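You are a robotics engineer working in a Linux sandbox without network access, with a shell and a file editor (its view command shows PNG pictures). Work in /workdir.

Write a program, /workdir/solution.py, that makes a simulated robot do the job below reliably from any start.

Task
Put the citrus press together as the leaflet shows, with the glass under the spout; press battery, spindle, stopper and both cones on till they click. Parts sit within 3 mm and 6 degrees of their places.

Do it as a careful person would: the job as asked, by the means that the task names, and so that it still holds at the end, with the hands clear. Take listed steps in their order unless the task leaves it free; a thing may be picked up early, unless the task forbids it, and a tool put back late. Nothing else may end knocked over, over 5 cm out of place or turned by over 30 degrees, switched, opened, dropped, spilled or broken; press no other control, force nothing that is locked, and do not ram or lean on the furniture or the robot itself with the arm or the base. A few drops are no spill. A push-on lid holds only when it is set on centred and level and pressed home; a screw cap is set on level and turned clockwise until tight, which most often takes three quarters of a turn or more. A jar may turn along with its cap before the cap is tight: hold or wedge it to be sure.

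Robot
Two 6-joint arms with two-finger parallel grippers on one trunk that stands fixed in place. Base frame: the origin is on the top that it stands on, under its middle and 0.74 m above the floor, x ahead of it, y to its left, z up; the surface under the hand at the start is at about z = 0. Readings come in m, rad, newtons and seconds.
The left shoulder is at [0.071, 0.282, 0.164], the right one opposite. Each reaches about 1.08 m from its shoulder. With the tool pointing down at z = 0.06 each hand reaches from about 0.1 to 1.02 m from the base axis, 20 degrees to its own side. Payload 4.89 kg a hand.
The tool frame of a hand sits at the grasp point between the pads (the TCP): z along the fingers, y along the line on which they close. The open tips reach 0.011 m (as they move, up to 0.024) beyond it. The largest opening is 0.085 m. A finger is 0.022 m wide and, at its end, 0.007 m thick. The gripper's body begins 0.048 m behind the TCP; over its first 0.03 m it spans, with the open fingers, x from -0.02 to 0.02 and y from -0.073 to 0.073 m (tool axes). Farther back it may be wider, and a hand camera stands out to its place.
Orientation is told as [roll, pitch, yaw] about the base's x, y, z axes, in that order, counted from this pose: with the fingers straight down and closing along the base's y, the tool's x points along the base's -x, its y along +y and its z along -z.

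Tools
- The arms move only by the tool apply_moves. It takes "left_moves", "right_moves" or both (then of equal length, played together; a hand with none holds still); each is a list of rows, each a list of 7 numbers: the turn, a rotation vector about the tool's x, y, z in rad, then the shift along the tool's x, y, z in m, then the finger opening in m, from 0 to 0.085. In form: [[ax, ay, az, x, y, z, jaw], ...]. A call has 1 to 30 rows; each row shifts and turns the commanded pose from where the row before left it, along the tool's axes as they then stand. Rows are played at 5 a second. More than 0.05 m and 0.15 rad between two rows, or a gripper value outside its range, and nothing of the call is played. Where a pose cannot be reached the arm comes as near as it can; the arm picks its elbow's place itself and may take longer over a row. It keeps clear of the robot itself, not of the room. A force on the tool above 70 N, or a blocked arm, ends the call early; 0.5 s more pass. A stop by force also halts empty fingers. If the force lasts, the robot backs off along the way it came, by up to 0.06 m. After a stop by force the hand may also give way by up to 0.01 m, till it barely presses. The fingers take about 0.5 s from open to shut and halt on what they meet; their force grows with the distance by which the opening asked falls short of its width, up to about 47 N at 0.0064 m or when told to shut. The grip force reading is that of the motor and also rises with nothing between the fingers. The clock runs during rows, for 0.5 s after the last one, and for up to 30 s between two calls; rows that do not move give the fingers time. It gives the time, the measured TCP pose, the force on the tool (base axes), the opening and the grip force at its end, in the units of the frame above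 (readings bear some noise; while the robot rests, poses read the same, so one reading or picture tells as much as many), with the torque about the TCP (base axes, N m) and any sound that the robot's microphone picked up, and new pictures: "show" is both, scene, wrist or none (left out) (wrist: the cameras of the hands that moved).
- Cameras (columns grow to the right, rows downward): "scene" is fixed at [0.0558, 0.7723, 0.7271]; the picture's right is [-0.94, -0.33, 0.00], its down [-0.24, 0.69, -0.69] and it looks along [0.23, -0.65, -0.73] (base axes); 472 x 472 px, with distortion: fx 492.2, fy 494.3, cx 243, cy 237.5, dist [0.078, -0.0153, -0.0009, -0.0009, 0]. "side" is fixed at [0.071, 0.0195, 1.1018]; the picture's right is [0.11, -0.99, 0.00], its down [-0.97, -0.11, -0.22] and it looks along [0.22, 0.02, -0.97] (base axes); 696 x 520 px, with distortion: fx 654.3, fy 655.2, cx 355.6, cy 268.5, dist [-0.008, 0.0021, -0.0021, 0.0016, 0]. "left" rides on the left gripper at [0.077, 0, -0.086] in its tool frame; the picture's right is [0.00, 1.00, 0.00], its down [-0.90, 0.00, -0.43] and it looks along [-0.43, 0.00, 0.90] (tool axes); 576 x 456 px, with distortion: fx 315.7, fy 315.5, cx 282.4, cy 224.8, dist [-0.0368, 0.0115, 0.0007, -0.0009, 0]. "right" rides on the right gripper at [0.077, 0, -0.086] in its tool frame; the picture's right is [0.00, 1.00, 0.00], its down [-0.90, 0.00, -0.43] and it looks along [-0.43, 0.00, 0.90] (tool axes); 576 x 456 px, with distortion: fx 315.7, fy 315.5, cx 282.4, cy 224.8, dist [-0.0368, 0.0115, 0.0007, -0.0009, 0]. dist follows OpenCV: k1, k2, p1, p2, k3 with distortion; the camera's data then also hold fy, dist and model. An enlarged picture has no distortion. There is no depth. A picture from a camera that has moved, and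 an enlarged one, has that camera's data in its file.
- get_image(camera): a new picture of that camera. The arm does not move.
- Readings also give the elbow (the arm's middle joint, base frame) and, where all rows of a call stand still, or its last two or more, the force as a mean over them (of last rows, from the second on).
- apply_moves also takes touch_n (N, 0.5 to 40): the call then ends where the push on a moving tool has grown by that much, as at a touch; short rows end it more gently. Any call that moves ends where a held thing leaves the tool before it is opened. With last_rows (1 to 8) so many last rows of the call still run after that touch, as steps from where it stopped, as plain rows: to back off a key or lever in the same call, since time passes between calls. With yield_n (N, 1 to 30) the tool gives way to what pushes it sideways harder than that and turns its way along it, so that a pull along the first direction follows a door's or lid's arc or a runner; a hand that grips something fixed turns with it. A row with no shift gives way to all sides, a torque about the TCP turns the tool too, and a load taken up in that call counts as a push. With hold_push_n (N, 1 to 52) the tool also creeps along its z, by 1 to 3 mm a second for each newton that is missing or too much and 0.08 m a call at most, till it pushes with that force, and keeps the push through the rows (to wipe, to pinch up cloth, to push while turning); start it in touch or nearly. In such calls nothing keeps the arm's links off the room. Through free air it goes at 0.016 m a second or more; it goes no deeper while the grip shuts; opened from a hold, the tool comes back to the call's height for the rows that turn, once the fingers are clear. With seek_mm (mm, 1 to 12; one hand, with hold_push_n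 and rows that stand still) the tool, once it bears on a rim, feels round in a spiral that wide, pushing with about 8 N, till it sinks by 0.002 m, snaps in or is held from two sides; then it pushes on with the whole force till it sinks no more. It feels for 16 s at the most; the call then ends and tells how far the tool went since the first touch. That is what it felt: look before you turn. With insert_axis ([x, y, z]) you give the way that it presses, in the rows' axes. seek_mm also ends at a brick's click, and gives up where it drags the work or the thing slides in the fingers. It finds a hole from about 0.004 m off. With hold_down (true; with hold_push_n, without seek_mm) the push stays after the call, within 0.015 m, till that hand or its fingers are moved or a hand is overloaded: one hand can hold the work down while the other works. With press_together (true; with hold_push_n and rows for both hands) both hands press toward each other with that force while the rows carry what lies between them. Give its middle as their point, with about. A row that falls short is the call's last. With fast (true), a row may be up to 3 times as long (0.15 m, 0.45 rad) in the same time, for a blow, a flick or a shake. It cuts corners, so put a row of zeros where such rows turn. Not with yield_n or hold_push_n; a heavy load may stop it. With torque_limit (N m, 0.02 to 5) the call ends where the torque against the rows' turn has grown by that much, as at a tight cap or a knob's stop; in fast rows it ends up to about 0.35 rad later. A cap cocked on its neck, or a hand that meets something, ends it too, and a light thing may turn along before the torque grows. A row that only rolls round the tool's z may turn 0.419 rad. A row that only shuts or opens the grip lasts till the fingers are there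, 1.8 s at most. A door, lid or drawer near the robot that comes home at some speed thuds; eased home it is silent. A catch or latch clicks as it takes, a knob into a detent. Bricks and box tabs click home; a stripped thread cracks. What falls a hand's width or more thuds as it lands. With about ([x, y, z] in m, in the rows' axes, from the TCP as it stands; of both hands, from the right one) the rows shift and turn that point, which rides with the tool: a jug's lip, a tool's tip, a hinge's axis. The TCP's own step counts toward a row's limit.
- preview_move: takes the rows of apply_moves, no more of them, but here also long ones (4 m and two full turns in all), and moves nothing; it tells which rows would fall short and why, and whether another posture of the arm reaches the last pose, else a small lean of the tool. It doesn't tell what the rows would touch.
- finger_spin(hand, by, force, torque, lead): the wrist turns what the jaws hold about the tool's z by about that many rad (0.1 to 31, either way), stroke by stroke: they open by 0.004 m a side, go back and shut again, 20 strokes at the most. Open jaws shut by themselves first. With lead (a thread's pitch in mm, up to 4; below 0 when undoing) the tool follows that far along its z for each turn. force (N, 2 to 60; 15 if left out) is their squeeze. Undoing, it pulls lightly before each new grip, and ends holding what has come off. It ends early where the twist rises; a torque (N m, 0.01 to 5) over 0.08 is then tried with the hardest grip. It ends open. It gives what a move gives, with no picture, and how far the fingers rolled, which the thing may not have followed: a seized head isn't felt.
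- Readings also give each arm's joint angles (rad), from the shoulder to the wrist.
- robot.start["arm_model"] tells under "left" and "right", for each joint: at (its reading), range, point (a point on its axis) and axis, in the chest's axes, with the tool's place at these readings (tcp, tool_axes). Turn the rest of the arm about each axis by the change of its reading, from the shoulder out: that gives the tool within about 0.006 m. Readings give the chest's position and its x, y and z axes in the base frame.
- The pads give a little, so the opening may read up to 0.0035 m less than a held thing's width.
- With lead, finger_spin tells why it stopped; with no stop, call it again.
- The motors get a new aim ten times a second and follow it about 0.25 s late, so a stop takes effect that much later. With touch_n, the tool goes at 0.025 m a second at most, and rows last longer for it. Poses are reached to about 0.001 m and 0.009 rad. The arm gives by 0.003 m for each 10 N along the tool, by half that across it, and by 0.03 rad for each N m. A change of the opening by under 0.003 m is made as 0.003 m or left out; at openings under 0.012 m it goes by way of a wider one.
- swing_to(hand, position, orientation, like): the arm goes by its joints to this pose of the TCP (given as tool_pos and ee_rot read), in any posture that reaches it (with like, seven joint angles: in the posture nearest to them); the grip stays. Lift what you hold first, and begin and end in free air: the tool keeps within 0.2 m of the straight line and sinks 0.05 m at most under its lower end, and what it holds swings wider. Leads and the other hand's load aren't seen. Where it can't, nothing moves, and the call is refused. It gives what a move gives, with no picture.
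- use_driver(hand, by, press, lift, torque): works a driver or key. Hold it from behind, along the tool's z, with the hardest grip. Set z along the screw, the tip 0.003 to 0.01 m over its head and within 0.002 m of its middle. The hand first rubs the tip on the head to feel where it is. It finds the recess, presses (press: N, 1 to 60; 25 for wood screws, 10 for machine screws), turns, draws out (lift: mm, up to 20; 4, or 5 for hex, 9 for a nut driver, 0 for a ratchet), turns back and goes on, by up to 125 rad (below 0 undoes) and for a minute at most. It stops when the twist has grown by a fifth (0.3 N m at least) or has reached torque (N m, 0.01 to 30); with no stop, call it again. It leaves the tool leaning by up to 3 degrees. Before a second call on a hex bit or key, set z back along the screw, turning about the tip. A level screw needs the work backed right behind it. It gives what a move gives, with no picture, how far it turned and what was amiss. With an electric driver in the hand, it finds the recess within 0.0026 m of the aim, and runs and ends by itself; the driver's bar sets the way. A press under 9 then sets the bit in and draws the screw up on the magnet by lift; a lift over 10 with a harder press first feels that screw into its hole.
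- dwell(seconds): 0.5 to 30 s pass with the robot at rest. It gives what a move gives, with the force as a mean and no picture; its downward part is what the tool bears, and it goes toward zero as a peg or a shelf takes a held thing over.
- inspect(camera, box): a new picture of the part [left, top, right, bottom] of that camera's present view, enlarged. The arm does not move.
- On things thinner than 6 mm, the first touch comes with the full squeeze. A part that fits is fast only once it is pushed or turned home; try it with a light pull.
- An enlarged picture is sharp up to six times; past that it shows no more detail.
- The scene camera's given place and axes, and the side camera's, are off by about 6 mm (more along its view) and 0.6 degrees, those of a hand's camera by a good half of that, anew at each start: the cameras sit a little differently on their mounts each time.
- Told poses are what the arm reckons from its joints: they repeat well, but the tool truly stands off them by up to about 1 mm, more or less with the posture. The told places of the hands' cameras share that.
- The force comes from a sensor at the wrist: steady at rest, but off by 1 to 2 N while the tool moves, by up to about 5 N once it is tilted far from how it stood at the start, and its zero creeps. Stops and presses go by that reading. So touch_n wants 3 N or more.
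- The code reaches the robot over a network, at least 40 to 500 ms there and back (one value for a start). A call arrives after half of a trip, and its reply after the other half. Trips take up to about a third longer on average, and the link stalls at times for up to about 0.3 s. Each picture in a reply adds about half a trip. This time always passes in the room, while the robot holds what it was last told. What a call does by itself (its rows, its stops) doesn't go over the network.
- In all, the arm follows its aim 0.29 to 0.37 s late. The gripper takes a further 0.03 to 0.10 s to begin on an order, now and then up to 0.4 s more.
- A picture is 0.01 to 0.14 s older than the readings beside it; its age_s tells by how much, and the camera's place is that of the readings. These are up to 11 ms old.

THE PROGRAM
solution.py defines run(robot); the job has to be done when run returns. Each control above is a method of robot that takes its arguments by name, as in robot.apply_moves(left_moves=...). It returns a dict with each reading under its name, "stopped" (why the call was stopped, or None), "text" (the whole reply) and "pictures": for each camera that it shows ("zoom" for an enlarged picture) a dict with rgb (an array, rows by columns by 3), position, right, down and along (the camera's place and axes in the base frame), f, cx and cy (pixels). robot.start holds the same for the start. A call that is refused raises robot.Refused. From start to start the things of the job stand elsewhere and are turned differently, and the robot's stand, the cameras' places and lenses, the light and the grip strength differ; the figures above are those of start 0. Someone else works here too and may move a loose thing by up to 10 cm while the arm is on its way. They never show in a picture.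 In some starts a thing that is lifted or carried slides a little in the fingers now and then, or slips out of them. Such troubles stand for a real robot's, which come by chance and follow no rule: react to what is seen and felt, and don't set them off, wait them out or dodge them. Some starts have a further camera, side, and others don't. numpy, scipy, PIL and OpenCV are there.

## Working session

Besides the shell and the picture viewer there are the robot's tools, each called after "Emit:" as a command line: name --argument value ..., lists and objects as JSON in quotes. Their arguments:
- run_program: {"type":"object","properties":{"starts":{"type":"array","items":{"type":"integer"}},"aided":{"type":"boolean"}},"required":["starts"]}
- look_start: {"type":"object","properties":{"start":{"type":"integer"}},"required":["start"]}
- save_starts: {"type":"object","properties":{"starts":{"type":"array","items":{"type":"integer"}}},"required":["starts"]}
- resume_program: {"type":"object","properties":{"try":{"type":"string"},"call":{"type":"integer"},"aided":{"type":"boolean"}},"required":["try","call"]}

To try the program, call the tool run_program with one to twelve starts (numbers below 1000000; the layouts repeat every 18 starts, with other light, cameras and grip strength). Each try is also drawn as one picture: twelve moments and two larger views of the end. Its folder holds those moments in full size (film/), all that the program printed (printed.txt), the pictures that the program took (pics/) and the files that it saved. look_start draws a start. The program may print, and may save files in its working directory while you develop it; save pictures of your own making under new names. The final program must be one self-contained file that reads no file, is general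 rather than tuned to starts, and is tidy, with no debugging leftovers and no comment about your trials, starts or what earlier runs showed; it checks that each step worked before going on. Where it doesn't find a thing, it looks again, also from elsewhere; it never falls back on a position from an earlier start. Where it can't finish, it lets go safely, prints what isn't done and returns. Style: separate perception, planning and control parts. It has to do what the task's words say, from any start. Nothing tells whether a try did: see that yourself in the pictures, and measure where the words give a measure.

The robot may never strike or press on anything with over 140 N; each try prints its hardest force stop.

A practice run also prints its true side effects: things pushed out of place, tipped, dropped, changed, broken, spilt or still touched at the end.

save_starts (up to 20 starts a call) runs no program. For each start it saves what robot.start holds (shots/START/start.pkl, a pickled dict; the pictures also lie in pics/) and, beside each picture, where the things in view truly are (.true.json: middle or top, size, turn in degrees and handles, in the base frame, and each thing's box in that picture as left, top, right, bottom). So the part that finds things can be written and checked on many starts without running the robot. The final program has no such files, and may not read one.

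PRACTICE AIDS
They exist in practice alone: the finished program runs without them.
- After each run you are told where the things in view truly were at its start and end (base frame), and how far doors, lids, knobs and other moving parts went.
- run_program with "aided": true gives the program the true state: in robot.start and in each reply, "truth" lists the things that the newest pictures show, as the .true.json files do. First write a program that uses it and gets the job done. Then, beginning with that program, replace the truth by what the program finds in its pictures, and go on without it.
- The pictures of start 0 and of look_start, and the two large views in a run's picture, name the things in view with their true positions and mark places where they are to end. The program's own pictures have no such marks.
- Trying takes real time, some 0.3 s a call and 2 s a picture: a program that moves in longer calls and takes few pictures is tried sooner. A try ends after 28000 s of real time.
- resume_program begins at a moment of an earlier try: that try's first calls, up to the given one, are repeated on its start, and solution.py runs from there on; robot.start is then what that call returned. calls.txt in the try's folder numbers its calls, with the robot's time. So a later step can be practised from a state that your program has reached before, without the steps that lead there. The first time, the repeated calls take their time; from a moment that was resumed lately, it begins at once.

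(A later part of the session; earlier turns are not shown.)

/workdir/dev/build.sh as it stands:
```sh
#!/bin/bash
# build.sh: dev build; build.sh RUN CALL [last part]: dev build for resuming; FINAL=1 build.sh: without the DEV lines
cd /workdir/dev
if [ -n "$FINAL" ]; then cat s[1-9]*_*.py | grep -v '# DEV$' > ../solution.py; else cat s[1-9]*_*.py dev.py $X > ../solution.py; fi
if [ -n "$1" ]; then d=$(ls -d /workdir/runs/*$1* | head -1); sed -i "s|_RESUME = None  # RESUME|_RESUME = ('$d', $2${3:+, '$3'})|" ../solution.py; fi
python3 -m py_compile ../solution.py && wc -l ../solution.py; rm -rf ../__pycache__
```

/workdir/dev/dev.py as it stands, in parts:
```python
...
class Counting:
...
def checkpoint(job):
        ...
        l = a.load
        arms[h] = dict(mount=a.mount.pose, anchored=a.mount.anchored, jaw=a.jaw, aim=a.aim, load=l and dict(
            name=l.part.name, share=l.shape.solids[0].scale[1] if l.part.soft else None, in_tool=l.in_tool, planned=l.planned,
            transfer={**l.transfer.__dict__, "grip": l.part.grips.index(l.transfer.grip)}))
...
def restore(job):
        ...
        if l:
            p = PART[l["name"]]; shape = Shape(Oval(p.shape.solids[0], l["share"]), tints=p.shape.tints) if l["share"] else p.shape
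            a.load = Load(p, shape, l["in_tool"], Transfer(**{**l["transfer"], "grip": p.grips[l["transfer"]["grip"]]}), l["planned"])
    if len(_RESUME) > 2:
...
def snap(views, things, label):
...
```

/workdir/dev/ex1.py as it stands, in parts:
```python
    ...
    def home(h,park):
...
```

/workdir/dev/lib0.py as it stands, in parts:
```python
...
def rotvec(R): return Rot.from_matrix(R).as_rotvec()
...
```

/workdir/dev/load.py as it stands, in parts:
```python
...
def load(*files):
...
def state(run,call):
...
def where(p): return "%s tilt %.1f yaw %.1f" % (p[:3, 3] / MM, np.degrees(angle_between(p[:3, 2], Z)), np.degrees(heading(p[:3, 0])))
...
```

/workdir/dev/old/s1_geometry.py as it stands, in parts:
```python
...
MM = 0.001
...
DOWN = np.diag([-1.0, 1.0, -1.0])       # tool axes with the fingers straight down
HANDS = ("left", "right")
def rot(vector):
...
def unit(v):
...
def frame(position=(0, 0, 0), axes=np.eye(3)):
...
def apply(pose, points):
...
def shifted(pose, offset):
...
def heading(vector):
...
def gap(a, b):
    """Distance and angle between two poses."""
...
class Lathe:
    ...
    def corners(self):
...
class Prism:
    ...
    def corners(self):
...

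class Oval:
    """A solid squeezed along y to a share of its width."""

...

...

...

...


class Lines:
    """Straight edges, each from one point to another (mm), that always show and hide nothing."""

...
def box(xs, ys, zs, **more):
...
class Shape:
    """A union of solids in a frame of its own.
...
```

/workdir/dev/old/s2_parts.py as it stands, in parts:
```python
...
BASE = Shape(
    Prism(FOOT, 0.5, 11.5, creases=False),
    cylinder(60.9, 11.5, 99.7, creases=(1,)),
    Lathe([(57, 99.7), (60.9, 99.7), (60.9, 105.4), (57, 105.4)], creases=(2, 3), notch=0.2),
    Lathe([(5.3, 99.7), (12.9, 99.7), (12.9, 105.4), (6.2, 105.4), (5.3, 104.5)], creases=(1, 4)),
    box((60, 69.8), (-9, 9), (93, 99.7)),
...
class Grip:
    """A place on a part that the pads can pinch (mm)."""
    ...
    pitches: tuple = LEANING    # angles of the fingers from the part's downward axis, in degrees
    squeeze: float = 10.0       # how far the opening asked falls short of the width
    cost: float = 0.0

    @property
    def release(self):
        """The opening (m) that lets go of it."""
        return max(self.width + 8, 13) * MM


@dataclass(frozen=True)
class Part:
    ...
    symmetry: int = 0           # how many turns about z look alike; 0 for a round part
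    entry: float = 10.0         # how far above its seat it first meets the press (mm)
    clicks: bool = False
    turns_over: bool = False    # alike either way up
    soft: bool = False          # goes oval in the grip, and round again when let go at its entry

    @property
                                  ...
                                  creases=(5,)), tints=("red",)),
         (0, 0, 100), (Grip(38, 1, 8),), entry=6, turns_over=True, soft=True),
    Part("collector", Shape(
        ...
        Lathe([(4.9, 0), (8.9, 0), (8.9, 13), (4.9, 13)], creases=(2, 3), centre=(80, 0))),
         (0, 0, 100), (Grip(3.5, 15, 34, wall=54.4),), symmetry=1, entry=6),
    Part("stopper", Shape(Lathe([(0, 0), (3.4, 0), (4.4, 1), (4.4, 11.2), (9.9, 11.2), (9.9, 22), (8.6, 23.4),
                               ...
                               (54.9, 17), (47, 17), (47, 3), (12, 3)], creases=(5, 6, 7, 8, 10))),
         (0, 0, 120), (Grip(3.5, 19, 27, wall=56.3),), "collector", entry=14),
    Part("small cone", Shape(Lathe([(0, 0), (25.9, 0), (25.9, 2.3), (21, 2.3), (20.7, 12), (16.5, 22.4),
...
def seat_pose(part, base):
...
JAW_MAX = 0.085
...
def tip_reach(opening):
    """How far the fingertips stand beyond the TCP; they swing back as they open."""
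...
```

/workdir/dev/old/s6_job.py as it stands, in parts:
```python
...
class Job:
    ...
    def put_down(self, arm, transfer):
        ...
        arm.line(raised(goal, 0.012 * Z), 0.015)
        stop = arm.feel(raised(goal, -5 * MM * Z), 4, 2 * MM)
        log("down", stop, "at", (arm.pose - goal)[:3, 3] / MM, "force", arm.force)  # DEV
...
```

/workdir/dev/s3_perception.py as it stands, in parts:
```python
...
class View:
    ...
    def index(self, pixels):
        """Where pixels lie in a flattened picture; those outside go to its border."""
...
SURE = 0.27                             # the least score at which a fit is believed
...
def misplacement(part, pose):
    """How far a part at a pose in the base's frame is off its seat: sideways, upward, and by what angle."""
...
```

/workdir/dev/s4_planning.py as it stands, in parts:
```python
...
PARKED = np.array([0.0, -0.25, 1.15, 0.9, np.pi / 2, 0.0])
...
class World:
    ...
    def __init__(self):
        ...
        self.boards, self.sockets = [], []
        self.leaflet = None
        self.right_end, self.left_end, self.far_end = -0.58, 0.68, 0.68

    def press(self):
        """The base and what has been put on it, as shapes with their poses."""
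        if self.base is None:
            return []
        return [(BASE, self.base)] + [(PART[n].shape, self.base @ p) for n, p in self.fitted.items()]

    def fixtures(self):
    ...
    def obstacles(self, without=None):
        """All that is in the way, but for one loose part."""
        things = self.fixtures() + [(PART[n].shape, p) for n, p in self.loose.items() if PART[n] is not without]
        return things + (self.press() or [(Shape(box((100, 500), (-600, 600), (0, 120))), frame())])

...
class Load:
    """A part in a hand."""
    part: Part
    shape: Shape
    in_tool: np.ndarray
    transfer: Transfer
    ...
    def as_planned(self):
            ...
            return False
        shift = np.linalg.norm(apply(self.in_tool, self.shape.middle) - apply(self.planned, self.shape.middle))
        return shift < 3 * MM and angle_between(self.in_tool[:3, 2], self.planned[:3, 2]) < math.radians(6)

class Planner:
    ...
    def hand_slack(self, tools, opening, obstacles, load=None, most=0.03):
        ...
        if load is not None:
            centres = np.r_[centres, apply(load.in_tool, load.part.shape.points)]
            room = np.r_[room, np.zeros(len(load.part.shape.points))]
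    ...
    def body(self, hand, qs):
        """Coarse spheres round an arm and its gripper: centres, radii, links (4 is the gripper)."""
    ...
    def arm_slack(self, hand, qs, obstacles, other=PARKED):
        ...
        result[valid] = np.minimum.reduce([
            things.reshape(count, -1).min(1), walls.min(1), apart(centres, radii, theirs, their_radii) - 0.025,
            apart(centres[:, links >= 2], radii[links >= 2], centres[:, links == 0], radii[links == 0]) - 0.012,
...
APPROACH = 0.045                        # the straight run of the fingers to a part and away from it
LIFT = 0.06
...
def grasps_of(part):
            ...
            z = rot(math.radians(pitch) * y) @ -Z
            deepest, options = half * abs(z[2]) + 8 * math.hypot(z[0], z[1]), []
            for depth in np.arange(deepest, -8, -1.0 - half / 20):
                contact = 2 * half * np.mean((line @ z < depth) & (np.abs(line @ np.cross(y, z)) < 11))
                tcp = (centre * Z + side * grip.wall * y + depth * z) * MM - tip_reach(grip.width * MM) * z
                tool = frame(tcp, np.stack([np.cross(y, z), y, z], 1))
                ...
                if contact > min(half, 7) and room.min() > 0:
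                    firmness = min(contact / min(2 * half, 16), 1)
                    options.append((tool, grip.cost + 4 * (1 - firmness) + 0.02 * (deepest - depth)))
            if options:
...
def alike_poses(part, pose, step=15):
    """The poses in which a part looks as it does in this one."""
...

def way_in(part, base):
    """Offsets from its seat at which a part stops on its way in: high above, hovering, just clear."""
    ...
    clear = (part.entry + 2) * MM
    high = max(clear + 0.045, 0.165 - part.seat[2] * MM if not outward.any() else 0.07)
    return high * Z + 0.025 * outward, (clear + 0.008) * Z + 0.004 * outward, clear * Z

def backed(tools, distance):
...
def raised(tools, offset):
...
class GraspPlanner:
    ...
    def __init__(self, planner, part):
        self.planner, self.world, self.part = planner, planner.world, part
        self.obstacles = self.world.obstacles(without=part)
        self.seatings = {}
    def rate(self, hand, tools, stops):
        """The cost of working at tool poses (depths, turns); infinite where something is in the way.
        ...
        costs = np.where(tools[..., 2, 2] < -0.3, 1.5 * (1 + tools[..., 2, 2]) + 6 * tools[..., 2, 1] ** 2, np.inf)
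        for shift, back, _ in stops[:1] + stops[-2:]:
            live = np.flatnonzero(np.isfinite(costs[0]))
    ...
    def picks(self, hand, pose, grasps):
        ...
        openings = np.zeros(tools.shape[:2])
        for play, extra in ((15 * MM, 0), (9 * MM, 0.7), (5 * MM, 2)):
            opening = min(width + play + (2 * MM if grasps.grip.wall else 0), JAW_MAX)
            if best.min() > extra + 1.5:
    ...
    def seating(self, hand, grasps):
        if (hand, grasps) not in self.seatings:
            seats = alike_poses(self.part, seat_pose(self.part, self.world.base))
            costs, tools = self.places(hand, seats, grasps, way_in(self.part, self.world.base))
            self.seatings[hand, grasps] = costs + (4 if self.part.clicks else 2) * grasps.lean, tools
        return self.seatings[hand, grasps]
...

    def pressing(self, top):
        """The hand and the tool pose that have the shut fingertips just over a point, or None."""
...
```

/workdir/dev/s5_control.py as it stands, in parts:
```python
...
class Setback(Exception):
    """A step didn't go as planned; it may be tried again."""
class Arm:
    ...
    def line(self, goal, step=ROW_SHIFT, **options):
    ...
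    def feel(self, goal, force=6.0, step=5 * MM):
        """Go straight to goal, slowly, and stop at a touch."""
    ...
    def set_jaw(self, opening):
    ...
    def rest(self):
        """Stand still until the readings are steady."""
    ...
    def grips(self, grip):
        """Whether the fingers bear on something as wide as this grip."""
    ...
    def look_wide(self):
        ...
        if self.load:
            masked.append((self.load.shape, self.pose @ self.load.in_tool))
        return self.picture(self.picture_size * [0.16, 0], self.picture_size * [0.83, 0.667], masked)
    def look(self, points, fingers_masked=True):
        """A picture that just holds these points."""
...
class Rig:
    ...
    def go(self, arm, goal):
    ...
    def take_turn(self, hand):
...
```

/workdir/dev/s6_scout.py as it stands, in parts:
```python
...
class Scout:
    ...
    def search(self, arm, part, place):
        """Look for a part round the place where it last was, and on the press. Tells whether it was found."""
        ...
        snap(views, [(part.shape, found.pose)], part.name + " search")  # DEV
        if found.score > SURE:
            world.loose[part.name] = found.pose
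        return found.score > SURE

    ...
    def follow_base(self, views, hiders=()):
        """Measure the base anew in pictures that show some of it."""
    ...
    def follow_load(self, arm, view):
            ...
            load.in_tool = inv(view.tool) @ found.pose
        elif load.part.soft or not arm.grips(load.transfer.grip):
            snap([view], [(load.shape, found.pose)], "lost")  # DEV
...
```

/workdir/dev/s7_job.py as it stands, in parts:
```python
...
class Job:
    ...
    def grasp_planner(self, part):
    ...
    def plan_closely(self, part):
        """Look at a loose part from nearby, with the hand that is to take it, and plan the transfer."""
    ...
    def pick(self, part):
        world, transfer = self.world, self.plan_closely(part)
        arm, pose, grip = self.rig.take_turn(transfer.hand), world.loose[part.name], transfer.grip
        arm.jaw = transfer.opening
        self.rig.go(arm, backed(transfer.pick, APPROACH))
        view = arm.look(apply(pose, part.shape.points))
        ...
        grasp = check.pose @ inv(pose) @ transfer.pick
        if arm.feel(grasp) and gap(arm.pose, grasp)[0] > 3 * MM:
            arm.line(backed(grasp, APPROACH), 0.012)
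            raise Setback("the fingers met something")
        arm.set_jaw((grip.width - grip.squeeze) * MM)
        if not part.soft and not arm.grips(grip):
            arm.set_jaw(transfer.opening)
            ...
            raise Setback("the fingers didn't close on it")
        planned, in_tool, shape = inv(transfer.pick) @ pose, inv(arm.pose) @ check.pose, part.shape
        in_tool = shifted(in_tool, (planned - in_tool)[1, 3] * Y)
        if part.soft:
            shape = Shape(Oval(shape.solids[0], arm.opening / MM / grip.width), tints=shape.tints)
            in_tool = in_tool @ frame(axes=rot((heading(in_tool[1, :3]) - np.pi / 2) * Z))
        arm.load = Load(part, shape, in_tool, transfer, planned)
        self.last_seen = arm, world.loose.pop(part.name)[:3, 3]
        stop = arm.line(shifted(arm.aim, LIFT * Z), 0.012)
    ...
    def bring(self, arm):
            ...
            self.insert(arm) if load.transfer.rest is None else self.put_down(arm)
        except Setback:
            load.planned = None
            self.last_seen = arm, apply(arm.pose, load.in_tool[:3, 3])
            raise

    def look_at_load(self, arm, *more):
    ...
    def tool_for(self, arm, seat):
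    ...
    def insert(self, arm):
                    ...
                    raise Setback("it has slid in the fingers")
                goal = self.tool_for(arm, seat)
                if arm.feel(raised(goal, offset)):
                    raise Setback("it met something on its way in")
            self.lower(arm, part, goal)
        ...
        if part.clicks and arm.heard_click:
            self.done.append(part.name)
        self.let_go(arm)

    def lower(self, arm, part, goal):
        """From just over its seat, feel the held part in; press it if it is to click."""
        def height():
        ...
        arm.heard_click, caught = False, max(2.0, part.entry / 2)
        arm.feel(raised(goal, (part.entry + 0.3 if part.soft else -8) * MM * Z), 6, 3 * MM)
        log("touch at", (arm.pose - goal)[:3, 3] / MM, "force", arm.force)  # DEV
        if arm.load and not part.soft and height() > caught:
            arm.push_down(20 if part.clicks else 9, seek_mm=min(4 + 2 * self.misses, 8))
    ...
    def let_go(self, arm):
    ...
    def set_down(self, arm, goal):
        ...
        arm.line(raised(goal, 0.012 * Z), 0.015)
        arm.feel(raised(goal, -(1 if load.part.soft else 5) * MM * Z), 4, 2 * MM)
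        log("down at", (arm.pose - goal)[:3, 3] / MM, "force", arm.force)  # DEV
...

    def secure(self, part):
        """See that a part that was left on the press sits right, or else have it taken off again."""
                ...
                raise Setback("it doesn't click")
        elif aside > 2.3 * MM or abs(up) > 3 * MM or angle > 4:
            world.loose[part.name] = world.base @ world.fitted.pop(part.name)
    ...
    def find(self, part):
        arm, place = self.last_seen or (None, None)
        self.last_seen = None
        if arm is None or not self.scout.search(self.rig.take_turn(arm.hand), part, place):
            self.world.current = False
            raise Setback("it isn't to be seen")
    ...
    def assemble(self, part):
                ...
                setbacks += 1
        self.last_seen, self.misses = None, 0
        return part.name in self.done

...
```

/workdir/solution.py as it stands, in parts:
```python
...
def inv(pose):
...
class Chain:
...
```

```bash
cd /workdir && cat > dev/x1.py <<'EOF'

def run(robot):
    robot = Counting(robot); job = Job(robot); restore(job); w = job.world; part = PART["drip dish"]
    t = job.plan_closely(part); arm = job.rig.take_turn(t.hand); arm.jaw = t.opening
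    goal = backed(t.pick, APPROACH)
    try:
        job.rig.go(arm, goal)
    except Setback as s:
        print(s)
    arm.rest()
    print(t.hand, arm.joints, job.rig.arms["right"].joints, arm.chain.inverse(goal), arm.chain.inverse(t.pick))
    for g in (goal, t.pick):
        step = inv(arm.pose) @ g
        r = robot.preview_move(**{t.hand + "_moves": [[*rotvec(step[:3, :3]).tolist(), *step[:3, 3].tolist(), 0.081]]})
        print(r["text"])
    print(where(arm.pose), where(goal), where(t.pick))
EOF
X=x1.py dev/build.sh 014_start42 68; ls runs; grep -n "" runs/014_start42/log.txt | sed -n 20,70p
```

```text
2189 ../solution.py
002_start11
003_start8
004_start18
004_start19
004_start20
004_start21
004_start22
004_start23
004_start24
004_start25
004_start26
005_start27
005_start28
005_start29
005_start30
005_start31
005_start32
005_start33
005_start34
005_start35
006_start18
007_start29
008_start29
009_start29
010_start29
011_start29
012_start29
013_start29
014_start38
014_start42
014_start44
015_start42
016_start44
017_start42
20:  51   104 close look 0.63 [ 178.7 -190.7   10.1] tilt 77.0 yaw -0.8 d[0.5 0.2 1.1] r[-0.   1.2 -0. ]
21:  51   104 plan right 1.9 w40 open 55 tilt 47/30 seat
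22:  54   109 pre-grasp 0.64 d[ 0.3 -0.  -0.3] r[0.  0.  0.1]
23:  57   115 @
24:  60   121 in hand 0.75 70 d[0.5 0.1 0.3] r[ 0.1  0.4 -0.1]
25:  60   121 base 0.72 93 d[ 0.9 -0.1  1.1] r[0.  0.  0.1]
26:  63   125 in hand 0.71 69 d[ 0.2 -0.1 -0. ] r[ 0.1  0.6 -0.1]
27:  63   125 base 0.72 156 d[ 0.  -0.  -0.3] r[0. 0. 0.]
28:  65   129 touch at [-0.31 -0.18  8.86] force [-0.2 -0.3 -4.1]
29:  66   131 press 15 at [-0.01 -0.18 -0.64] force [-1.3 -2.4  3.1] True
30:  68   134 ===== drip dish
31:  68   134 @
32:  75   153 close look 0.71 [ 211.5 -299.9    5.1] tilt 12.7 yaw 0.0 d[-0.4  0.8 -2.2] r[0.8 0.4 0.1]
33:  75   153 plan left 3.9 w66 open 81 tilt 5/8 seat
34:  78   160 pre-grasp 0.68 d[ 1.5 -0.3  0.6] r[-0.  -0.   0.1]
35:  80   162 SETBACK the fingers met something
36:  80   162 @
37:  86   172 close look 0.73 [ 211.6 -300.4    5.2] tilt 12.7 yaw 0.0 d[ 0.1 -0.5  0.1] r[-0.2 -0.  -0. ]
38:  86   172 plan left 3.9 w66 open 81 tilt 5/8 seat
39:  89   180 pre-grasp 0.68 d[1.3 0.5 0.6] r[-0.  -0.   0.3]
40:  91   183 SETBACK the fingers met something
41:  91   183 @
42:  97   194 close look 0.73 [ 211.7 -300.3    5.3] tilt 12.8 yaw 0.0 d[0.1 0.1 0.1] r[-0.  -0.1 -0. ]
43:  97   194 plan left 4.8 w66 open 81 tilt 5/16 seat
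44: 100   202 pre-grasp 0.70 d[1.2 0.1 0.4] r[ 0.  -0.   0.2]
45: 103   207 @
46: 106   213 in hand 0.64 223 d[ 0.4  0.  -0.4] r[ 0.1  0.2 -0. ]
47: 106   213 base 0.57 129 d[-1.2  0.7 -0.8] r[0.  0.  0.1]
48: 109   218 in hand 0.64 225 d[-0.1 -0.1  0.1] r[-0.2 -0.1  0.1]
49: 109   218 base 0.54 171 d[-0.4  0.5  0.1] r[0. 0. 0.]
50: 111   220 touch at [0.33 0.19 0.48] force [0.5 0.2 0.4]
51: 113   223 @
52: 119   232 base 0.60 116 d[ 1.5 -2.3 -1.2] r[ 0.   0.  -0.1]
53: 119   232 seated 0.67 [101.   -0.7  11.8] tilt 0.1 yaw -0.0
54: 119   232 ===== glass
55: 119   232 @
56: 126   250 close look 0.68 [ 396.4 -386.3    9. ] tilt 0.0 yaw -0.0 d[0.5 0.2 0.9] r[ 0. -0. -0.]
57: 126   250 plan right 0.6 w55 open 70 tilt 0/0 seat
58: 129   258 pre-grasp 0.67 d[-0.3 -0.  -0.1] r[ 0.  0. -0.]
59: 132   264 @
60: 135   269 in hand 0.48 164 d[0.2 0.2 0.5] r[-0.3 -0.9 -0. ]
61: 135   269 base 0.42 126 d[-0.1  0.9  2. ] r[ 0.   0.  -0.1]
62: 138   273 in hand 0.48 165 d[-0.3 -0.1  0. ] r[ 0.2 -0.3  0. ]
63: 138   273 base 0.46 207 d[-0.4 -0.   0.5] r[0.  0.  0.1]
64: 140   277 touch at [-0.63  0.98 -0.95] force [-0.1 -0.7  1.2]
65: 142   280 @
66: 148   289 base 0.58 198 d[ 0.6  0.2 -0.3] r[0.  0.  0.2]
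67: 148   289 seated 0.54 [101.1  -0.3  14.7] tilt 0.3 yaw -0.0
68: 148   289 ===== spindle
69: 148   289 @
70: 155   312 close look 0.66 [256.5 298.9  16.6] tilt 96.0 yaw -148.2 d[-1.4  1.2 -2.6] r[-0.2 -0.1 -1.2]
```

Emit:
resume_program --try "014_start42" --call 68

```text
start 42: the program ran to its end; ended at 160 s after 11 calls; force stops 0; side effects: none; picture: runs/018_start42/film.png
truly, at the start (base frame, m): citrus press base middle [0.289, 0.019, 0.053], turned 157.0 degrees; drip dish middle [0.211, -0.3, 0.014], turned -163.0 degrees; juice glass middle [0.396, -0.386, 0.044], turned -47.0 degrees; seal ring middle [0.211, 0.224, 0.01], turned 0.0 degrees; juice collector middle [0.381, 0.291, 0.025], turned -176.0 degrees; pulp sieve middle [0.297, 0.415, 0.022], turned -176.0 degrees; dust cover middle [0.402, -0.191, 0.039], turned -90.0 degrees; battery middle [0.21, -0.193, 0.017], turned 180.0 degrees; drive spindle middle [0.283, 0.315, 0.016], turned 32.0 degrees; spout stopper middle [0.388, 0.156, 0.012], turned -3.0 degrees; small cone middle [0.225, -0.394, 0.027], turned -94.0 degrees; large cone middle [0.304, -0.301, 0.032], turned 174.0 degrees; citrus press leaflet middle [0.598, 0.1, 0.133], turned -88.0 degrees; citrus press parts board middle [0.34, -0.277, 0.004], turned -90.0 degrees; citrus press parts board middle [0.336, 0.343, 0.011], turned -86.0 degrees
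truly, at the end (base frame, m): citrus press base middle [0.289, 0.019, 0.053], turned 157.0 degrees; drip dish middle [0.211, -0.3, 0.014], turned -163.0 degrees; juice glass middle [0.396, -0.386, 0.044], turned -47.0 degrees; seal ring middle [0.211, 0.224, 0.01], turned 0.0 degrees; juice collector middle [0.381, 0.291, 0.025], turned -176.0 degrees; pulp sieve middle [0.297, 0.415, 0.022], turned -176.0 degrees; dust cover middle [0.402, -0.191, 0.039], turned -90.0 degrees; battery middle [0.379, -0.018, 0.047], turned -22.0 degrees; drive spindle middle [0.283, 0.315, 0.016], turned 32.0 degrees; spout stopper middle [0.388, 0.156, 0.012], turned -3.0 degrees; small cone middle [0.225, -0.394, 0.027], turned -93.0 degrees; large cone middle [0.304, -0.301, 0.032], turned 174.0 degrees; citrus press parts board middle [0.34, -0.277, 0.004], turned -90.0 degrees
left [ 1.21  0.69  1.35  2.06  1.64 -1.85] [-0.   -0.26  1.16  0.9   1.57 -0.01] [[ 1.21  0.69  1.36  2.08  1.65 -1.93]] [[ 1.21  0.74  1.39  2.16  1.65 -1.93]]
left hand would fall short: row 1 (row 1: the arm would meet the other arm; short by 0.006 m and 0.087 rad; no clear posture reaches the last pose from here; it does with the tool turned by [0.262, 0.0, 0.017] rad about the base axes)
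left hand would fall short: row 1 (row 1: the arm would meet the other arm; short by 0.049 m and 0.07 rad; another posture of the arm reaches the last pose)
[ 206.8 -301.6   79.7] tilt 175.7 yaw 4.5 [ 204.8 -300.    73.7] tilt 175.3 yaw -0.1 [ 208.5 -300.    28.9] tilt 175.3 yaw -0.1
```

```bash
cd /workdir && cat > /tmp/a.py <<'EOF'
from load import *
w,P,st=state('014_start42',68)
for q in ([1.21,0.69,1.35,2.06,1.64,-1.85],[1.21,0.69,1.36,2.08,1.65,-1.93],[1.21,0.74,1.39,2.16,1.65,-1.93]):
    a,ra,la=P.body('left',np.array([q]));b,rb,lb=P.body('right',PARKED[None])
    D=np.linalg.norm(a[0][:,None]-b[0],axis=2)-ra[:,None]-rb
    for i in range(5):
        for j in range(5):
            d=D[la==i][:,lb==j]
            if d.min()<0.09:
                k,l=np.unravel_index(d.argmin(),d.shape);print(i,j,round(d.min()*1000),a[0][la==i][k],b[0][lb==j][l])
    print()
EOF
dev/r /tmp/a.py; sed -n 1,200p runs/014_start42/trace.txt | awk '$1>=75 && $1<=104' | cut -c1-200
```

```text
2 0 42 [ 0.16 -0.22  0.31] [ 0.03 -0.28  0.27]
3 0 44 [ 0.19 -0.3   0.24] [ 0.06 -0.34  0.16]
4 0 27 [ 0.2  -0.3   0.18] [ 0.06 -0.34  0.16]

2 0 41 [ 0.16 -0.22  0.31] [ 0.03 -0.28  0.27]
3 0 43 [ 0.19 -0.3   0.23] [ 0.06 -0.26  0.16]
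4 0 28 [ 0.2  -0.3   0.18] [ 0.06 -0.26  0.16]

2 0 34 [ 0.16 -0.22  0.27] [ 0.05 -0.28  0.22]
3 0 30 [ 0.19 -0.3   0.19] [ 0.06 -0.26  0.16]
4 0 29 [ 0.2  -0.3   0.14] [ 0.06 -0.26  0.16]

76 left 20 {} jaw 81.0 open 81.2 grip 0 pos [ 206.9 -301.3   79.1] err [ 2.09 -1.37  5.47] F [-0.5 -0.1  0. ] {'head pan, tilt': [0.112, 0.927]}
77 left 2 {} jaw 81.0 open 81.2 grip 0 pos [ 207.  -301.2   79. ] err [ 2.19 -1.27  5.37] F [-0.3 -0.5 -0.2] {'head pan, tilt': [0.112, 0.927]}
79 left 10 {'touch_n': 6.0} jaw 81.0 open 81.2 grip 0 pos [ 207.  -301.2   77.8] err [-3.03 -0.96 48.39] F [-0.3 -0.3 -0.1] {'head pan, tilt': [0.112, 0.927]}
80 left 1 {} jaw 81.0 open 81.2 grip 0 pos [ 206.9 -301.2   77.8] err [ 0.56 -0.94  3.54] F [-0.3  0.  -0.2] {'head pan, tilt': [0.112, 0.927]}
81 left 5 {} jaw 85.0 open 85.1 grip 0 pos [ 224.8 -293.8  133.9] err [0.64 1.01 4.04] F [0.2 0.4 0.2] {'head pan, tilt': [0.112, 0.927]}
82 left 2 {} jaw 85.0 open 85.1 grip 0 pos [ 224.5 -293.9  133.6] err [0.34 0.91 3.74] F [0.2 0.7 0.4] {'head pan, tilt': [0.112, 0.927]}
84 left 22 {} jaw 85.0 open 85.1 grip 0 pos [ 253.8 -284.5  121.2] err [ 0.08 -0.45 -0.23] F [-0.2  0.7  0. ] {'head pan, tilt': [0.112, 0.927]}
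85 left 2 {} jaw 85.0 open 85.1 grip 0 pos [ 253.9 -284.4  121.3] err [ 0.18 -0.35 -0.13] F [-0.4  0.1  0. ] {'head pan, tilt': [0.112, 0.927]}
87 left 25 {} jaw 81.0 open 81.2 grip 0 pos [ 207.1 -297.    75.3] err [2.27 3.32 1.56] F [-0.1  0.2 -0.3] {'head pan, tilt': [0.112, 0.927]}
88 left 2 {} jaw 81.0 open 81.2 grip 0 pos [ 207.1 -296.9   75.3] err [2.27 3.42 1.56] F [-0.1  0.1 -0.5] {'head pan, tilt': [0.112, 0.927]}
90 left 10 {'touch_n': 6.0} jaw 81.0 open 81.2 grip 0 pos [ 207.5 -297.9   61.6] err [-2.34  1.94 32.07] F [-0.5 -0.1 -0.4] {'head pan, tilt': [0.112, 0.927]}
91 left 2 {} jaw 81.0 open 81.2 grip 0 pos [ 207.5 -297.9   61.6] err [  1.38   1.93 -12.78] F [-0.7 -0.1 -0.4] {'head pan, tilt': [0.112, 0.927]}
92 left 5 {} jaw 85.0 open 85.1 grip 0 pos [ 226.5 -291.9  117.2] err [  2.29   3.36 -12.78] F [0.4 0.8 0.1] {'head pan, tilt': [0.112, 0.927]}
93 left 2 {} jaw 85.0 open 85.1 grip 0 pos [ 226.3 -291.8  117.2] err [  2.09   3.46 -12.78] F [0.1 0.7 0. ] {'head pan, tilt': [0.112, 0.927]}
95 left 22 {} jaw 85.0 open 85.1 grip 0 pos [ 253.5 -285.1  121.4] err [-0.26 -0.6  -0.15] F [0.3 0.6 0.2] {'head pan, tilt': [0.112, 0.927]}
96 left 2 {} jaw 85.0 open 85.1 grip 0 pos [ 253.5 -285.3  121.6] err [-0.26 -0.8   0.05] F [-0.2  0.6  0.3] {'head pan, tilt': [0.112, 0.927]}
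98 left 24 {} jaw 81.0 open 81.2 grip 0 pos [ 213.1 -295.2   73.6] err [ 0.24  0.68 -0.49] F [-0.2  0.4 -0.2] {'head pan, tilt': [0.112, 0.927]}
99 left 2 {} jaw 81.0 open 81.2 grip 0 pos [ 213.1 -295.2   73.6] err [ 0.24  0.68 -0.49] F [-0.1  0.  -0.3] {'head pan, tilt': [0.112, 0.927]}
101 left 9 {'touch_n': 6.0} jaw 81.0 open 81.2 grip 0 pos [ 211.9 -298.7   29.5] err [-0.06  0.23 -0.19] F [ 0.   0.2 -0.2] {'head pan, tilt': [0.112, 0.927]}
102 left 2 {} jaw 56.0 open 66.0 grip 43 pos [ 212.  -298.7   30. ] err [0.04 0.23 0.31] F [-0.6 -0.1  0.6] {'head pan, tilt': [0.112, 0.927]}
103 left 5 {} jaw 56.0 open 66.0 grip 43 pos [ 212.2 -299.1   90.7] err [ 0.24 -0.17  1.01] F [-0.8 -0.2 -0.6] {'head pan, tilt': [0.112, 0.927]}
104 left 17 {} jaw 56.0 open 66.0 grip 43 pos [192.4  63.3 107.7] err [1.12 0.1  1.47] F [-0.3 -0.1 -1. ] {'head pan, tilt': [0.112, 0.927]}
```

```bash
cd /workdir/dev && mkdir -p old/v3 && cp s[1-9]_*.py dev.py old/v3/ && python3 - <<'EOF'
import re
def sub(f,a,b,n=1):
    s=open(f).read(); assert s.count(a)>=1,(f,a); 
    if n==1: assert s.count(a)==1,(f,a,s.count(a))
    open(f,'w').write(s.replace(a,b))
s=open('s1_geometry.py').read(); i=s.index('class Oval'); j=s.index('class Lines'); open('s1_geometry.py','w').write(s[:i]+s[j:])
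f='s2_parts.py'
sub(f,'''    squeeze: float = 10.0       # how far the opening asked falls short of the width
    cost: float = 0.0

    @property
    def release(self):
        """The opening (m) that lets go of it."""
        return max(self.width + 8, 13) * MM
''','''    squeeze: float = 10.0       # how far the opening asked falls short of the width
    plays: tuple = (15, 9, 5)   # how much wider the fingers may be on their way to it, the best first
    parting: float = 8.0        # how much wider they let go of it
    cost: float = 0.0

    @property
    def release(self):
        return (self.width + self.parting) * MM
''')
sub(f,'''    entry: float = 10.0         # how far above its seat it first meets the press (mm)
''','''    entry: float = 10.0         # how far above the end of its way in it first meets the press (mm)
    drop: tuple = ()            # where the fingers can't follow it home: it is let go so far aside and above (mm)
''')
sub(f,'''    soft: bool = False          # goes oval in the grip, and round again when let go at its entry
''','')
sub(f,'''(0, 0, 100), (Grip(38, 1, 8),), entry=6, turns_over=True, soft=True),''',
 '''(0, 0, 100), (Grip(9.6, 0.8, 8, wall=14.2, pitches=(0, -8, 8, -16, 16), plays=(11.5, 8), parting=3.6),),
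         entry=28, drop=(6, 22), turns_over=True),''')
sub(f,'Grip(3.5, 15, 34, wall=54.4)','Grip(3.5, 15, 34, wall=54.4, plays=(17, 11), parting=9.5)')
sub(f,'Grip(3.5, 19, 27, wall=56.3)','Grip(3.5, 19, 27, wall=56.3, plays=(17, 11), parting=9.5)')
f='s4_planning.py'
sub(f,'''        self.leaflet = None
        self.right_end''','''        self.leaflet = None
        self.shunned = []               # hands and tool poses at which something went wrong
        self.right_end''')
sub(f,'''    def press(self):
        """The base and what has been put on it, as shapes with their poses."""
        if self.base is None:
            return []
        return [(BASE, self.base)] + [(PART[n].shape, self.base @ p) for n, p in self.fitted.items()]''',
'''    def press(self):
        """The base and what has been put on it, as shapes with their poses."""
        if self.base is None:
            return []
        return [(BASE, self.base)] + [(PART[n].shape, self.base @ p) for n, p in self.fitted.items()]''')
sub(f,'''        """All that is in the way, but for one loose part."""
        things = self.fixtures() + [(PART[n].shape, p) for n, p in self.loose.items() if PART[n] is not without]
        return things + (self.press() or [(Shape(box((100, 500), (-600, 600), (0, 120))), frame())])''',
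'''        """All that is in the way, but for one shape."""
        things = self.fixtures() + [(PART[name].shape, pose) for name, pose in self.loose.items()]
        things += self.press() or [(Shape(box((100, 500), (-600, 600), (0, 120))), frame())]
        return [(shape, pose) for shape, pose in things if shape is not without]''')
sub(f,'self.world.obstacles(without=part)','self.world.obstacles(without=part.shape)')
sub(f,'''    part: Part
    shape: Shape
    in_tool''','''    part: Part
    in_tool''')
sub(f,'''        shift = np.linalg.norm(apply(self.in_tool, self.shape.middle) - apply(self.planned, self.shape.middle))
''','''        middle = self.part.shape.middle
        shift = np.linalg.norm(apply(self.in_tool, middle) - apply(self.planned, middle))
''')
sub(f,'theirs, their_radii) - 0.025','theirs, their_radii) - 0.05')
sub(f,'''            deepest, options = half * abs(z[2]) + 8 * math.hypot(z[0], z[1]), []
            for depth in np.arange(deepest, -8, -1.0 - half / 20):
                contact = 2 * half * np.mean((line @ z < depth) & (np.abs(line @ np.cross(y, z)) < 11))
''','''            across = math.hypot(z[0], z[1])
            deepest, options = half * abs(z[2]) + 8 * across, []
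            for depth in np.arange(deepest, -8, -1.0 - half / 20):
                covered = (line @ z < depth - 2.5 * across) & (np.abs(line @ np.cross(y, z)) < 11)
                contact, bite = 2 * half * covered.mean(), depth + half * abs(z[2])
''')
sub(f,'''                    firmness = min(contact / min(2 * half, 16), 1)
''','''                    firmness = min(contact / min(2 * half, 16), bite / 6, 1)
''')
sub(f,'''def way_in(part, base):''','''def drop_offset(part, tool, seat):
    """From its seat to where a part is let go, for a tool pose that holds it in that seat."""
    aside, up = part.drop or (0, 0)
    closing = tool[:3, 1]
    return (aside * np.sign((tool - seat)[:3, 3] @ closing) * closing + up * Z) * MM


def way_in(part, base):''')
sub(f,'''    high = max(clear + 0.045, 0.165 - part.seat[2] * MM if not outward.any() else 0.07)
''','''    high = max(clear + 0.045, 0.165 - part.seat[2] * MM if not outward.any() else 0.07)
''')
sub(f,'''        for shift, back, _ in stops[:1] + stops[-2:]:''','''        for _, tool in (entry for entry in self.world.shunned if entry[0] == hand):
            costs += 1.5 * ((np.linalg.norm((tools - tool)[..., :3, 3], axis=2) < 0.03)
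                            & ((tools * tool)[..., :3, :3].sum((2, 3)) > 2.8))
        for shift, back, _ in stops[:1] + stops[-2:]:''')
sub(f,'''        for play, extra in ((15 * MM, 0), (9 * MM, 0.7), (5 * MM, 2)):
            opening = min(width + play + (2 * MM if grasps.grip.wall else 0), JAW_MAX)''',
'''        for play, extra in zip(grasps.grip.plays, (0, 0.7, 2)):
            opening = min(width + play * MM, JAW_MAX)''')
sub(f,'''            seats = alike_poses(self.part, seat_pose(self.part, self.world.base))
''','''            seats = alike_poses(self.part, seat_pose(self.part, self.world.base))
            seats = seats @ frame(drop_offset(self.part, grasps.tools[0], frame()))
''')
s=open(f).read(); i=s.index('    def pressing(self, top):')
s=s[:i]+'''    def best_of(self, tools, stops, costs):
        """The hand and the tool pose, out of these with their own costs, that are best to work at, or None."""
        costs = np.array([self.rate(hand, np.array([tools]), stops)[0] for hand in HANDS]) + costs
        hand, k = np.unravel_index(costs.argmin(), costs.shape)
        return (HANDS[hand], tools[k]) if np.isfinite(costs.min()) else None

    def pressing(self, top):
        """A hand and a tool pose that have the shut fingertips just over a point, or None."""
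        tools, costs = [], []
        for lean, yaw in product((0, 15, -15, 30, -30), range(0, 360, 15)):
            axes = rot(math.radians(yaw) * Z) @ DOWN @ rot(math.radians(lean) * Y)
            tip = np.array([-7 * MM * np.sign(axes[2, 0]) * bool(lean), 3.5 * MM, tip_reach(0)])
            tools.append(frame(top + 5 * MM * Z - axes @ tip, axes))
            costs.append(20 * (1 + axes[2, 2]))
        return self.best_of(tools, [(0 * Z, 0, 0.0), (APPROACH * Z, 0, 0.0)], costs)

    def centring(self, seat, side, wide, narrow):
        """A hand and a tool pose whose fingers, closing from wide to narrow, push a part from this side to its seat."""
        tools, costs = [], []
        for veer, flip in product((0, 15, -15, 30, -30), (0, 180)):
            axes = rot((heading(side) + math.radians(veer + flip + 90)) * Z) @ DOWN
            tools.append(frame(seat[:3, 3] - 0.7 * MM * unit(side) + (tip_reach(narrow) + 2 * MM) * Z, axes))
            costs.append(abs(veer) / 15)
        return self.best_of(tools, [(0 * Z, 0, narrow), (0 * Z, 0, wide), (LIFT * Z, 0, wide)], costs)
'''
open(f,'w').write(s)
sub('s5_control.py','self.load.shape','self.load.part.shape')
sub('s6_scout.py','load.shape','load.part.shape',n=9)
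sub('s6_scout.py','elif load.part.soft or not arm.grips','elif not arm.grips')
sub('s6_scout.py','''        if found.score > SURE:
            world.loose[part.name] = found.pose
        return''','''        if found.score > SURE and misplacement(part, inv(world.base) @ found.pose)[0] < 8 * MM:
            world.fitted[part.name] = inv(world.base) @ found.pose
        elif found.score > SURE:
            world.loose[part.name] = found.pose
        return''')
f='s7_job.py'
sub(f,'load.shape','load.part.shape',n=9)
sub(f,'''        arm, pose, grip = self.rig.take_turn(transfer.hand), world.loose[part.name], transfer.grip
        arm.jaw''','''        arm, pose, grip = self.rig.take_turn(transfer.hand), world.loose[part.name], transfer.grip
        world.shunned.append((arm.hand, transfer.pick))
        arm.jaw''')
sub(f,'''        if arm.feel(grasp) and gap(arm.pose, grasp)[0] > 3 * MM:
            arm.line(backed(grasp, APPROACH), 0.012)
            raise Setback("the fingers met something")''','''        arm.feel(grasp)
        if gap(arm.pose, grasp)[0] > 3 * MM:
            arm.line(backed(grasp, APPROACH), 0.012)
            raise Setback("the fingers don't get to it")''')
sub(f,'if not part.soft and not arm.grips(grip)','if not arm.grips(grip)')
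sub(f,'''        planned, in_tool, shape = inv(transfer.pick) @ pose, inv(arm.pose) @ check.pose, part.shape
        in_tool = shifted(in_tool, (planned - in_tool)[1, 3] * Y)
        if part.soft:
            shape = Shape(Oval(shape.solids[0], arm.opening / MM / grip.width), tints=shape.tints)
            in_tool = in_tool @ frame(axes=rot((heading(in_tool[1, :3]) - np.pi / 2) * Z))
        arm.load = Load(part, shape, in_tool, transfer, planned)
''','''        world.shunned.pop()
        planned, in_tool = inv(transfer.pick) @ pose, inv(arm.pose) @ check.pose
        arm.load = Load(part, shifted(in_tool, (planned - in_tool)[1, 3] * Y), transfer, planned)
''')
sub(f,'''        except Setback:
            load.planned = None
''','''        except Setback:
            if load.as_planned:
                self.world.shunned.append((arm.hand, load.transfer.place))
            load.planned = None
''')
sub(f,'''                goal = self.tool_for(arm, seat)
''','''                goal = self.tool_for(arm, seat)
                goal = raised(goal, drop_offset(part, goal, seat))
''')
sub(f,'''            self.done.append(part.name)
        self.let_go(arm)
''','''            self.done.append(part.name)
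        self.let_go(arm)
        if part.drop:
            self.centre(part, (goal - seat)[:3, 3])
''')
sub(f,'''raised(goal, (part.entry + 0.3 if part.soft else -8) * MM * Z)''','''raised(goal, (0 if part.drop else -8) * MM * Z)''')
sub(f,'if arm.load and not part.soft and height() > caught','if arm.load and height() > caught')
sub(f,'-(1 if load.part.soft else 5) * MM * Z','-5 * MM * Z')
sub(f,'''    def secure(self, part):''','''    def centre(self, part, side):
        """Close the fingers round a part that hangs off its seat toward a side, so that it slips home."""
        world, narrow = self.world, 2 * part.shape.high[0] + MM
        seat, wide = seat_pose(part, world.base), narrow + 0.024
        plan = self.grasp_planner(part).centring(seat, side * [1, 1, 0], wide, narrow)
        if plan is None:
            raise Setback("there is no way to centre it")
        arm, tool = self.rig.take_turn(plan[0]), plan[1]
        arm.jaw = wide
        self.rig.go(arm, raised(tool, LIFT * Z))
        view = arm.look(apply(world.base, BASE.solids[2].corners()))
        self.scout.follow_base([view])
        snap([view], world.press(), part.name + " centre")  # DEV
        tool = raised(tool, (seat_pose(part, world.base) - seat)[:3, 3])
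        if not arm.feel(tool):
            for opening in (narrow + 0.012, narrow + 0.006, narrow, narrow + 0.012):
                arm.set_jaw(opening)
        arm.line(raised(tool, LIFT * Z), 0.012)

    def secure(self, part):''')
sub(f,'''        elif aside > 2.3 * MM or''','''        elif part.drop and (angle > 4 or up > 2.5 * MM):
            pose = world.base @ world.fitted[part.name]
            lean = pose[:3, 2] * np.sign(pose[2, 2])
            self.centre(part, apply(pose, part.shape.middle) - world.base[:3, 3] + 0.02 * lean)
            raise Setback("it sat askew")
        elif aside > 2.3 * MM or''')
sub(f,'''        self.last_seen, self.misses = None, 0
        return''','''        self.last_seen, self.misses, self.world.shunned = None, 0, []
        return''')
sub(f,'''        arm, place = self.last_seen or (None, None)
        self.last_seen = None
        if arm is None or not self.scout.search(self.rig.take_turn(arm.hand), part, place):
            self.world.current = False''','''        arm, place = self.last_seen or (None, None)
        if arm is None or not self.scout.search(self.rig.take_turn(arm.hand), part, place):
            self.world.current = False''')
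f='dev.py'
sub(f,'share=l.shape.solids[0].scale[1] if l.part.soft else None, ','')
sub(f,'''p = PART[l["name"]]; shape = Shape(Oval(p.shape.solids[0], l["share"]), tints=p.shape.tints) if l["share"] else p.shape''','''p = PART[l["name"]]''')
sub(f,'Load(p, shape, ','Load(p, ')
EOF
cat t2.py; grep -n "=====\|@" ../runs/014_start42/log.txt | sed -n 1,30p | tr '\n' ';'; echo; grep -n "=====" ../runs/014_start44/log.txt
```

```text
from load import *
for s in map(int,sys.argv[1:]):
    w=survey_world(s);T=truth(s);pl=Planner(w,start_of(s));print(s,end=' ')
    for p in PARTS:
        t0=time.time();pose=w.loose[p.name]
        if np.abs(apply(pose,p.shape.middle)-T[p.name]['centre']).max()>0.005: print('WRONG',end=' ')
        o=''
        for k in range(4):
            t=GraspPlanner(pl,p).plan(pose)
            o+='NONE' if t is None else '%s%.1f %d/%d%s'%(t.hand[0],t.cost,np.degrees(np.arccos(min(1,-t.pick[2,2]))),np.degrees(np.arccos(min(1,-t.place[2,2]))),'' if t.opening-t.grip.width*MM>0.012 else 'n')
            if t is None or t.rest is None: break
            pose=t.rest;o+='>'
        if t is None or t.cost>2 or k: print(p.name[:3],o,'(%.0fs)'%(time.time()-t0) if time.time()-t0>4 else '',end='|')
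        del w.loose[p.name];w.fitted[p.name]=frame(np.array(p.seat)*MM)
    print(flush=True)
1:   4     7 ===== battery;2:   4     7 @;19:  45    64 @;23:  57   115 @;30:  68   134 ===== drip dish;31:  68   134 @;36:  80   162 @;41:  91   183 @;45: 103   207 @;51: 113   223 @;54: 119   232 ===== glass;55: 119   232 @;59: 132   264 @;65: 142   280 @;68: 148   289 ===== spindle;69: 148   289 @;73: 161   327 @;79: 171   344 ===== seal ring;80: 171   344 @;85: 180   360 @;87: 189   373 @;91: 201   393 @;94: 206   399 @;97: 215   411 @;100: 252   470 @;104: 265   503 @;107: 270   509 @;109: 279   520 @;113: 291   540 @;118: 299   551 @;
1:   4     7 ===== battery
30:  68   138 ===== drip dish
51: 115   213 ===== glass
65: 143   262 ===== spindle
77: 166   313 ===== seal ring
```

```bash
cd /workdir && dev/build.sh && (time dev/r dev/t2.py 18 19 20 21 22 23 24 25 26 > /tmp/o1.txt 2>&1 & dev/r dev/t2.py 27 28 29 30 31 32 33 34 35 > /tmp/o2.txt 2>&1; wait); cat /tmp/o1.txt /tmp/o2.txt
```

```text
2214 ../solution.py
python3.13: can't open file '/workdir/dev/dev/t2.py': [Errno 2] No such file or directory
python3.13: can't open file '/workdir/dev/dev/t2.py': [Errno 2] No such file or directory
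real	0m0.024s
user	0m0.008s
sys	0m0.016s
```

```bash
cd /workdir && (time dev/r t2.py 18 19 20 21 22 23 24 25 26 > /tmp/o1.txt 2>&1 & dev/r t2.py 27 28 29 30 31 32 33 34 35 > /tmp/o2.txt 2>&1; wait); cat /tmp/o1.txt /tmp/o2.txt
```

```text
18 bat r9.7 40/40>r4.6 20/70>r0.8 10/10 (31s)|dri r3.1 8/8 |spi r11.7 15/4>r8.1 26/70 (18s)|sea NONE |
19 bat NONE |dri r2.9 0/0 |spi l9.6 15/15>l5.8 26/70 (19s)|sea NONE |
20 bat r4.5 19/70 |dri l3.5 8/7 |spi l10.1 4/4>r8.1 26/70 (17s)|sea NONE |
21 bat l7.4 20/20>r5.2 19/70 (7s)|dri l3.6 7/7 |spi r6.7 26/70 (7s)|sea NONE |
22 bat r8.4 20/20>r5.5 39/50 (8s)|dri l4.0 8/8 |spi l8.2 25/70 (6s)|sea NONE |
23 bat r4.6 39/50 |dri r5.8 16/15>l3.4 0/0 |spi l8.0 46/59 (6s)|sea NONE |
24 dri r7.3 11/24>r3.3 8/7 |spi l6.6 26/70 (7s)|sea NONE |
25 bat r4.6 39/50>r0.7 10/10 (6s)|dri l3.4 8/7 |spi l6.0 25/70 (5s)|sea NONE |
26 bat r4.2 50/40 |dri r2.8 0/0 |spi l9.7 15/4>l6.2 26/70 (18s)|sea NONE |
27 bat r3.5 20/70>r0.7 10/10 (7s)|dri l7.9 9/24>r3.5 8/7 |spi r6.5 25/70 (6s)|sea NONE |sto l12.9 20/70>r6.8 19/70 (6s)|
28 bat r4.0 30/59 |dri r6.2 19/32>r3.4 8/8 |spi l5.3 26/70 (5s)|sea NONE |
29 dri l3.6 8/7 |spi l6.4 25/70 (7s)|sea NONE |
30 bat r6.2 0/0>r4.6 19/70>r0.8 10/10 (19s)|dri r3.1 8/8 |spi r12.4 2/14>l8.1 26/70 (17s)|sea NONE |
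31 bat r4.3 39/50 |dri r3.4 8/8 |spi l10.0 3/4>r8.1 26/70 (14s)|sea NONE |sto NONE |sma r2.0 15/16 |
32 bat l7.3 0/0>l6.1 59/29 (10s)|dri l4.1 8/7 |spi r7.2 26/70n (5s)|sea NONE |sma r3.1 12/24 |
33 bat r4.2 39/50 |dri l4.0 7/7 |spi NONE (10s)|sea NONE |
34 bat l4.6 20/70>l0.7 10/10 (10s)|dri l3.7 8/7 |spi r7.7 26/70 (7s)|sea NONE |
35 bat r7.7 0/0>r5.7 39/50 (9s)|dri r5.9 15/15>r3.2 7/8 |spi l6.2 26/70 (6s)|sea NONE |
real	5m15.543s
user	5m12.244s
sys	0m1.158s
```

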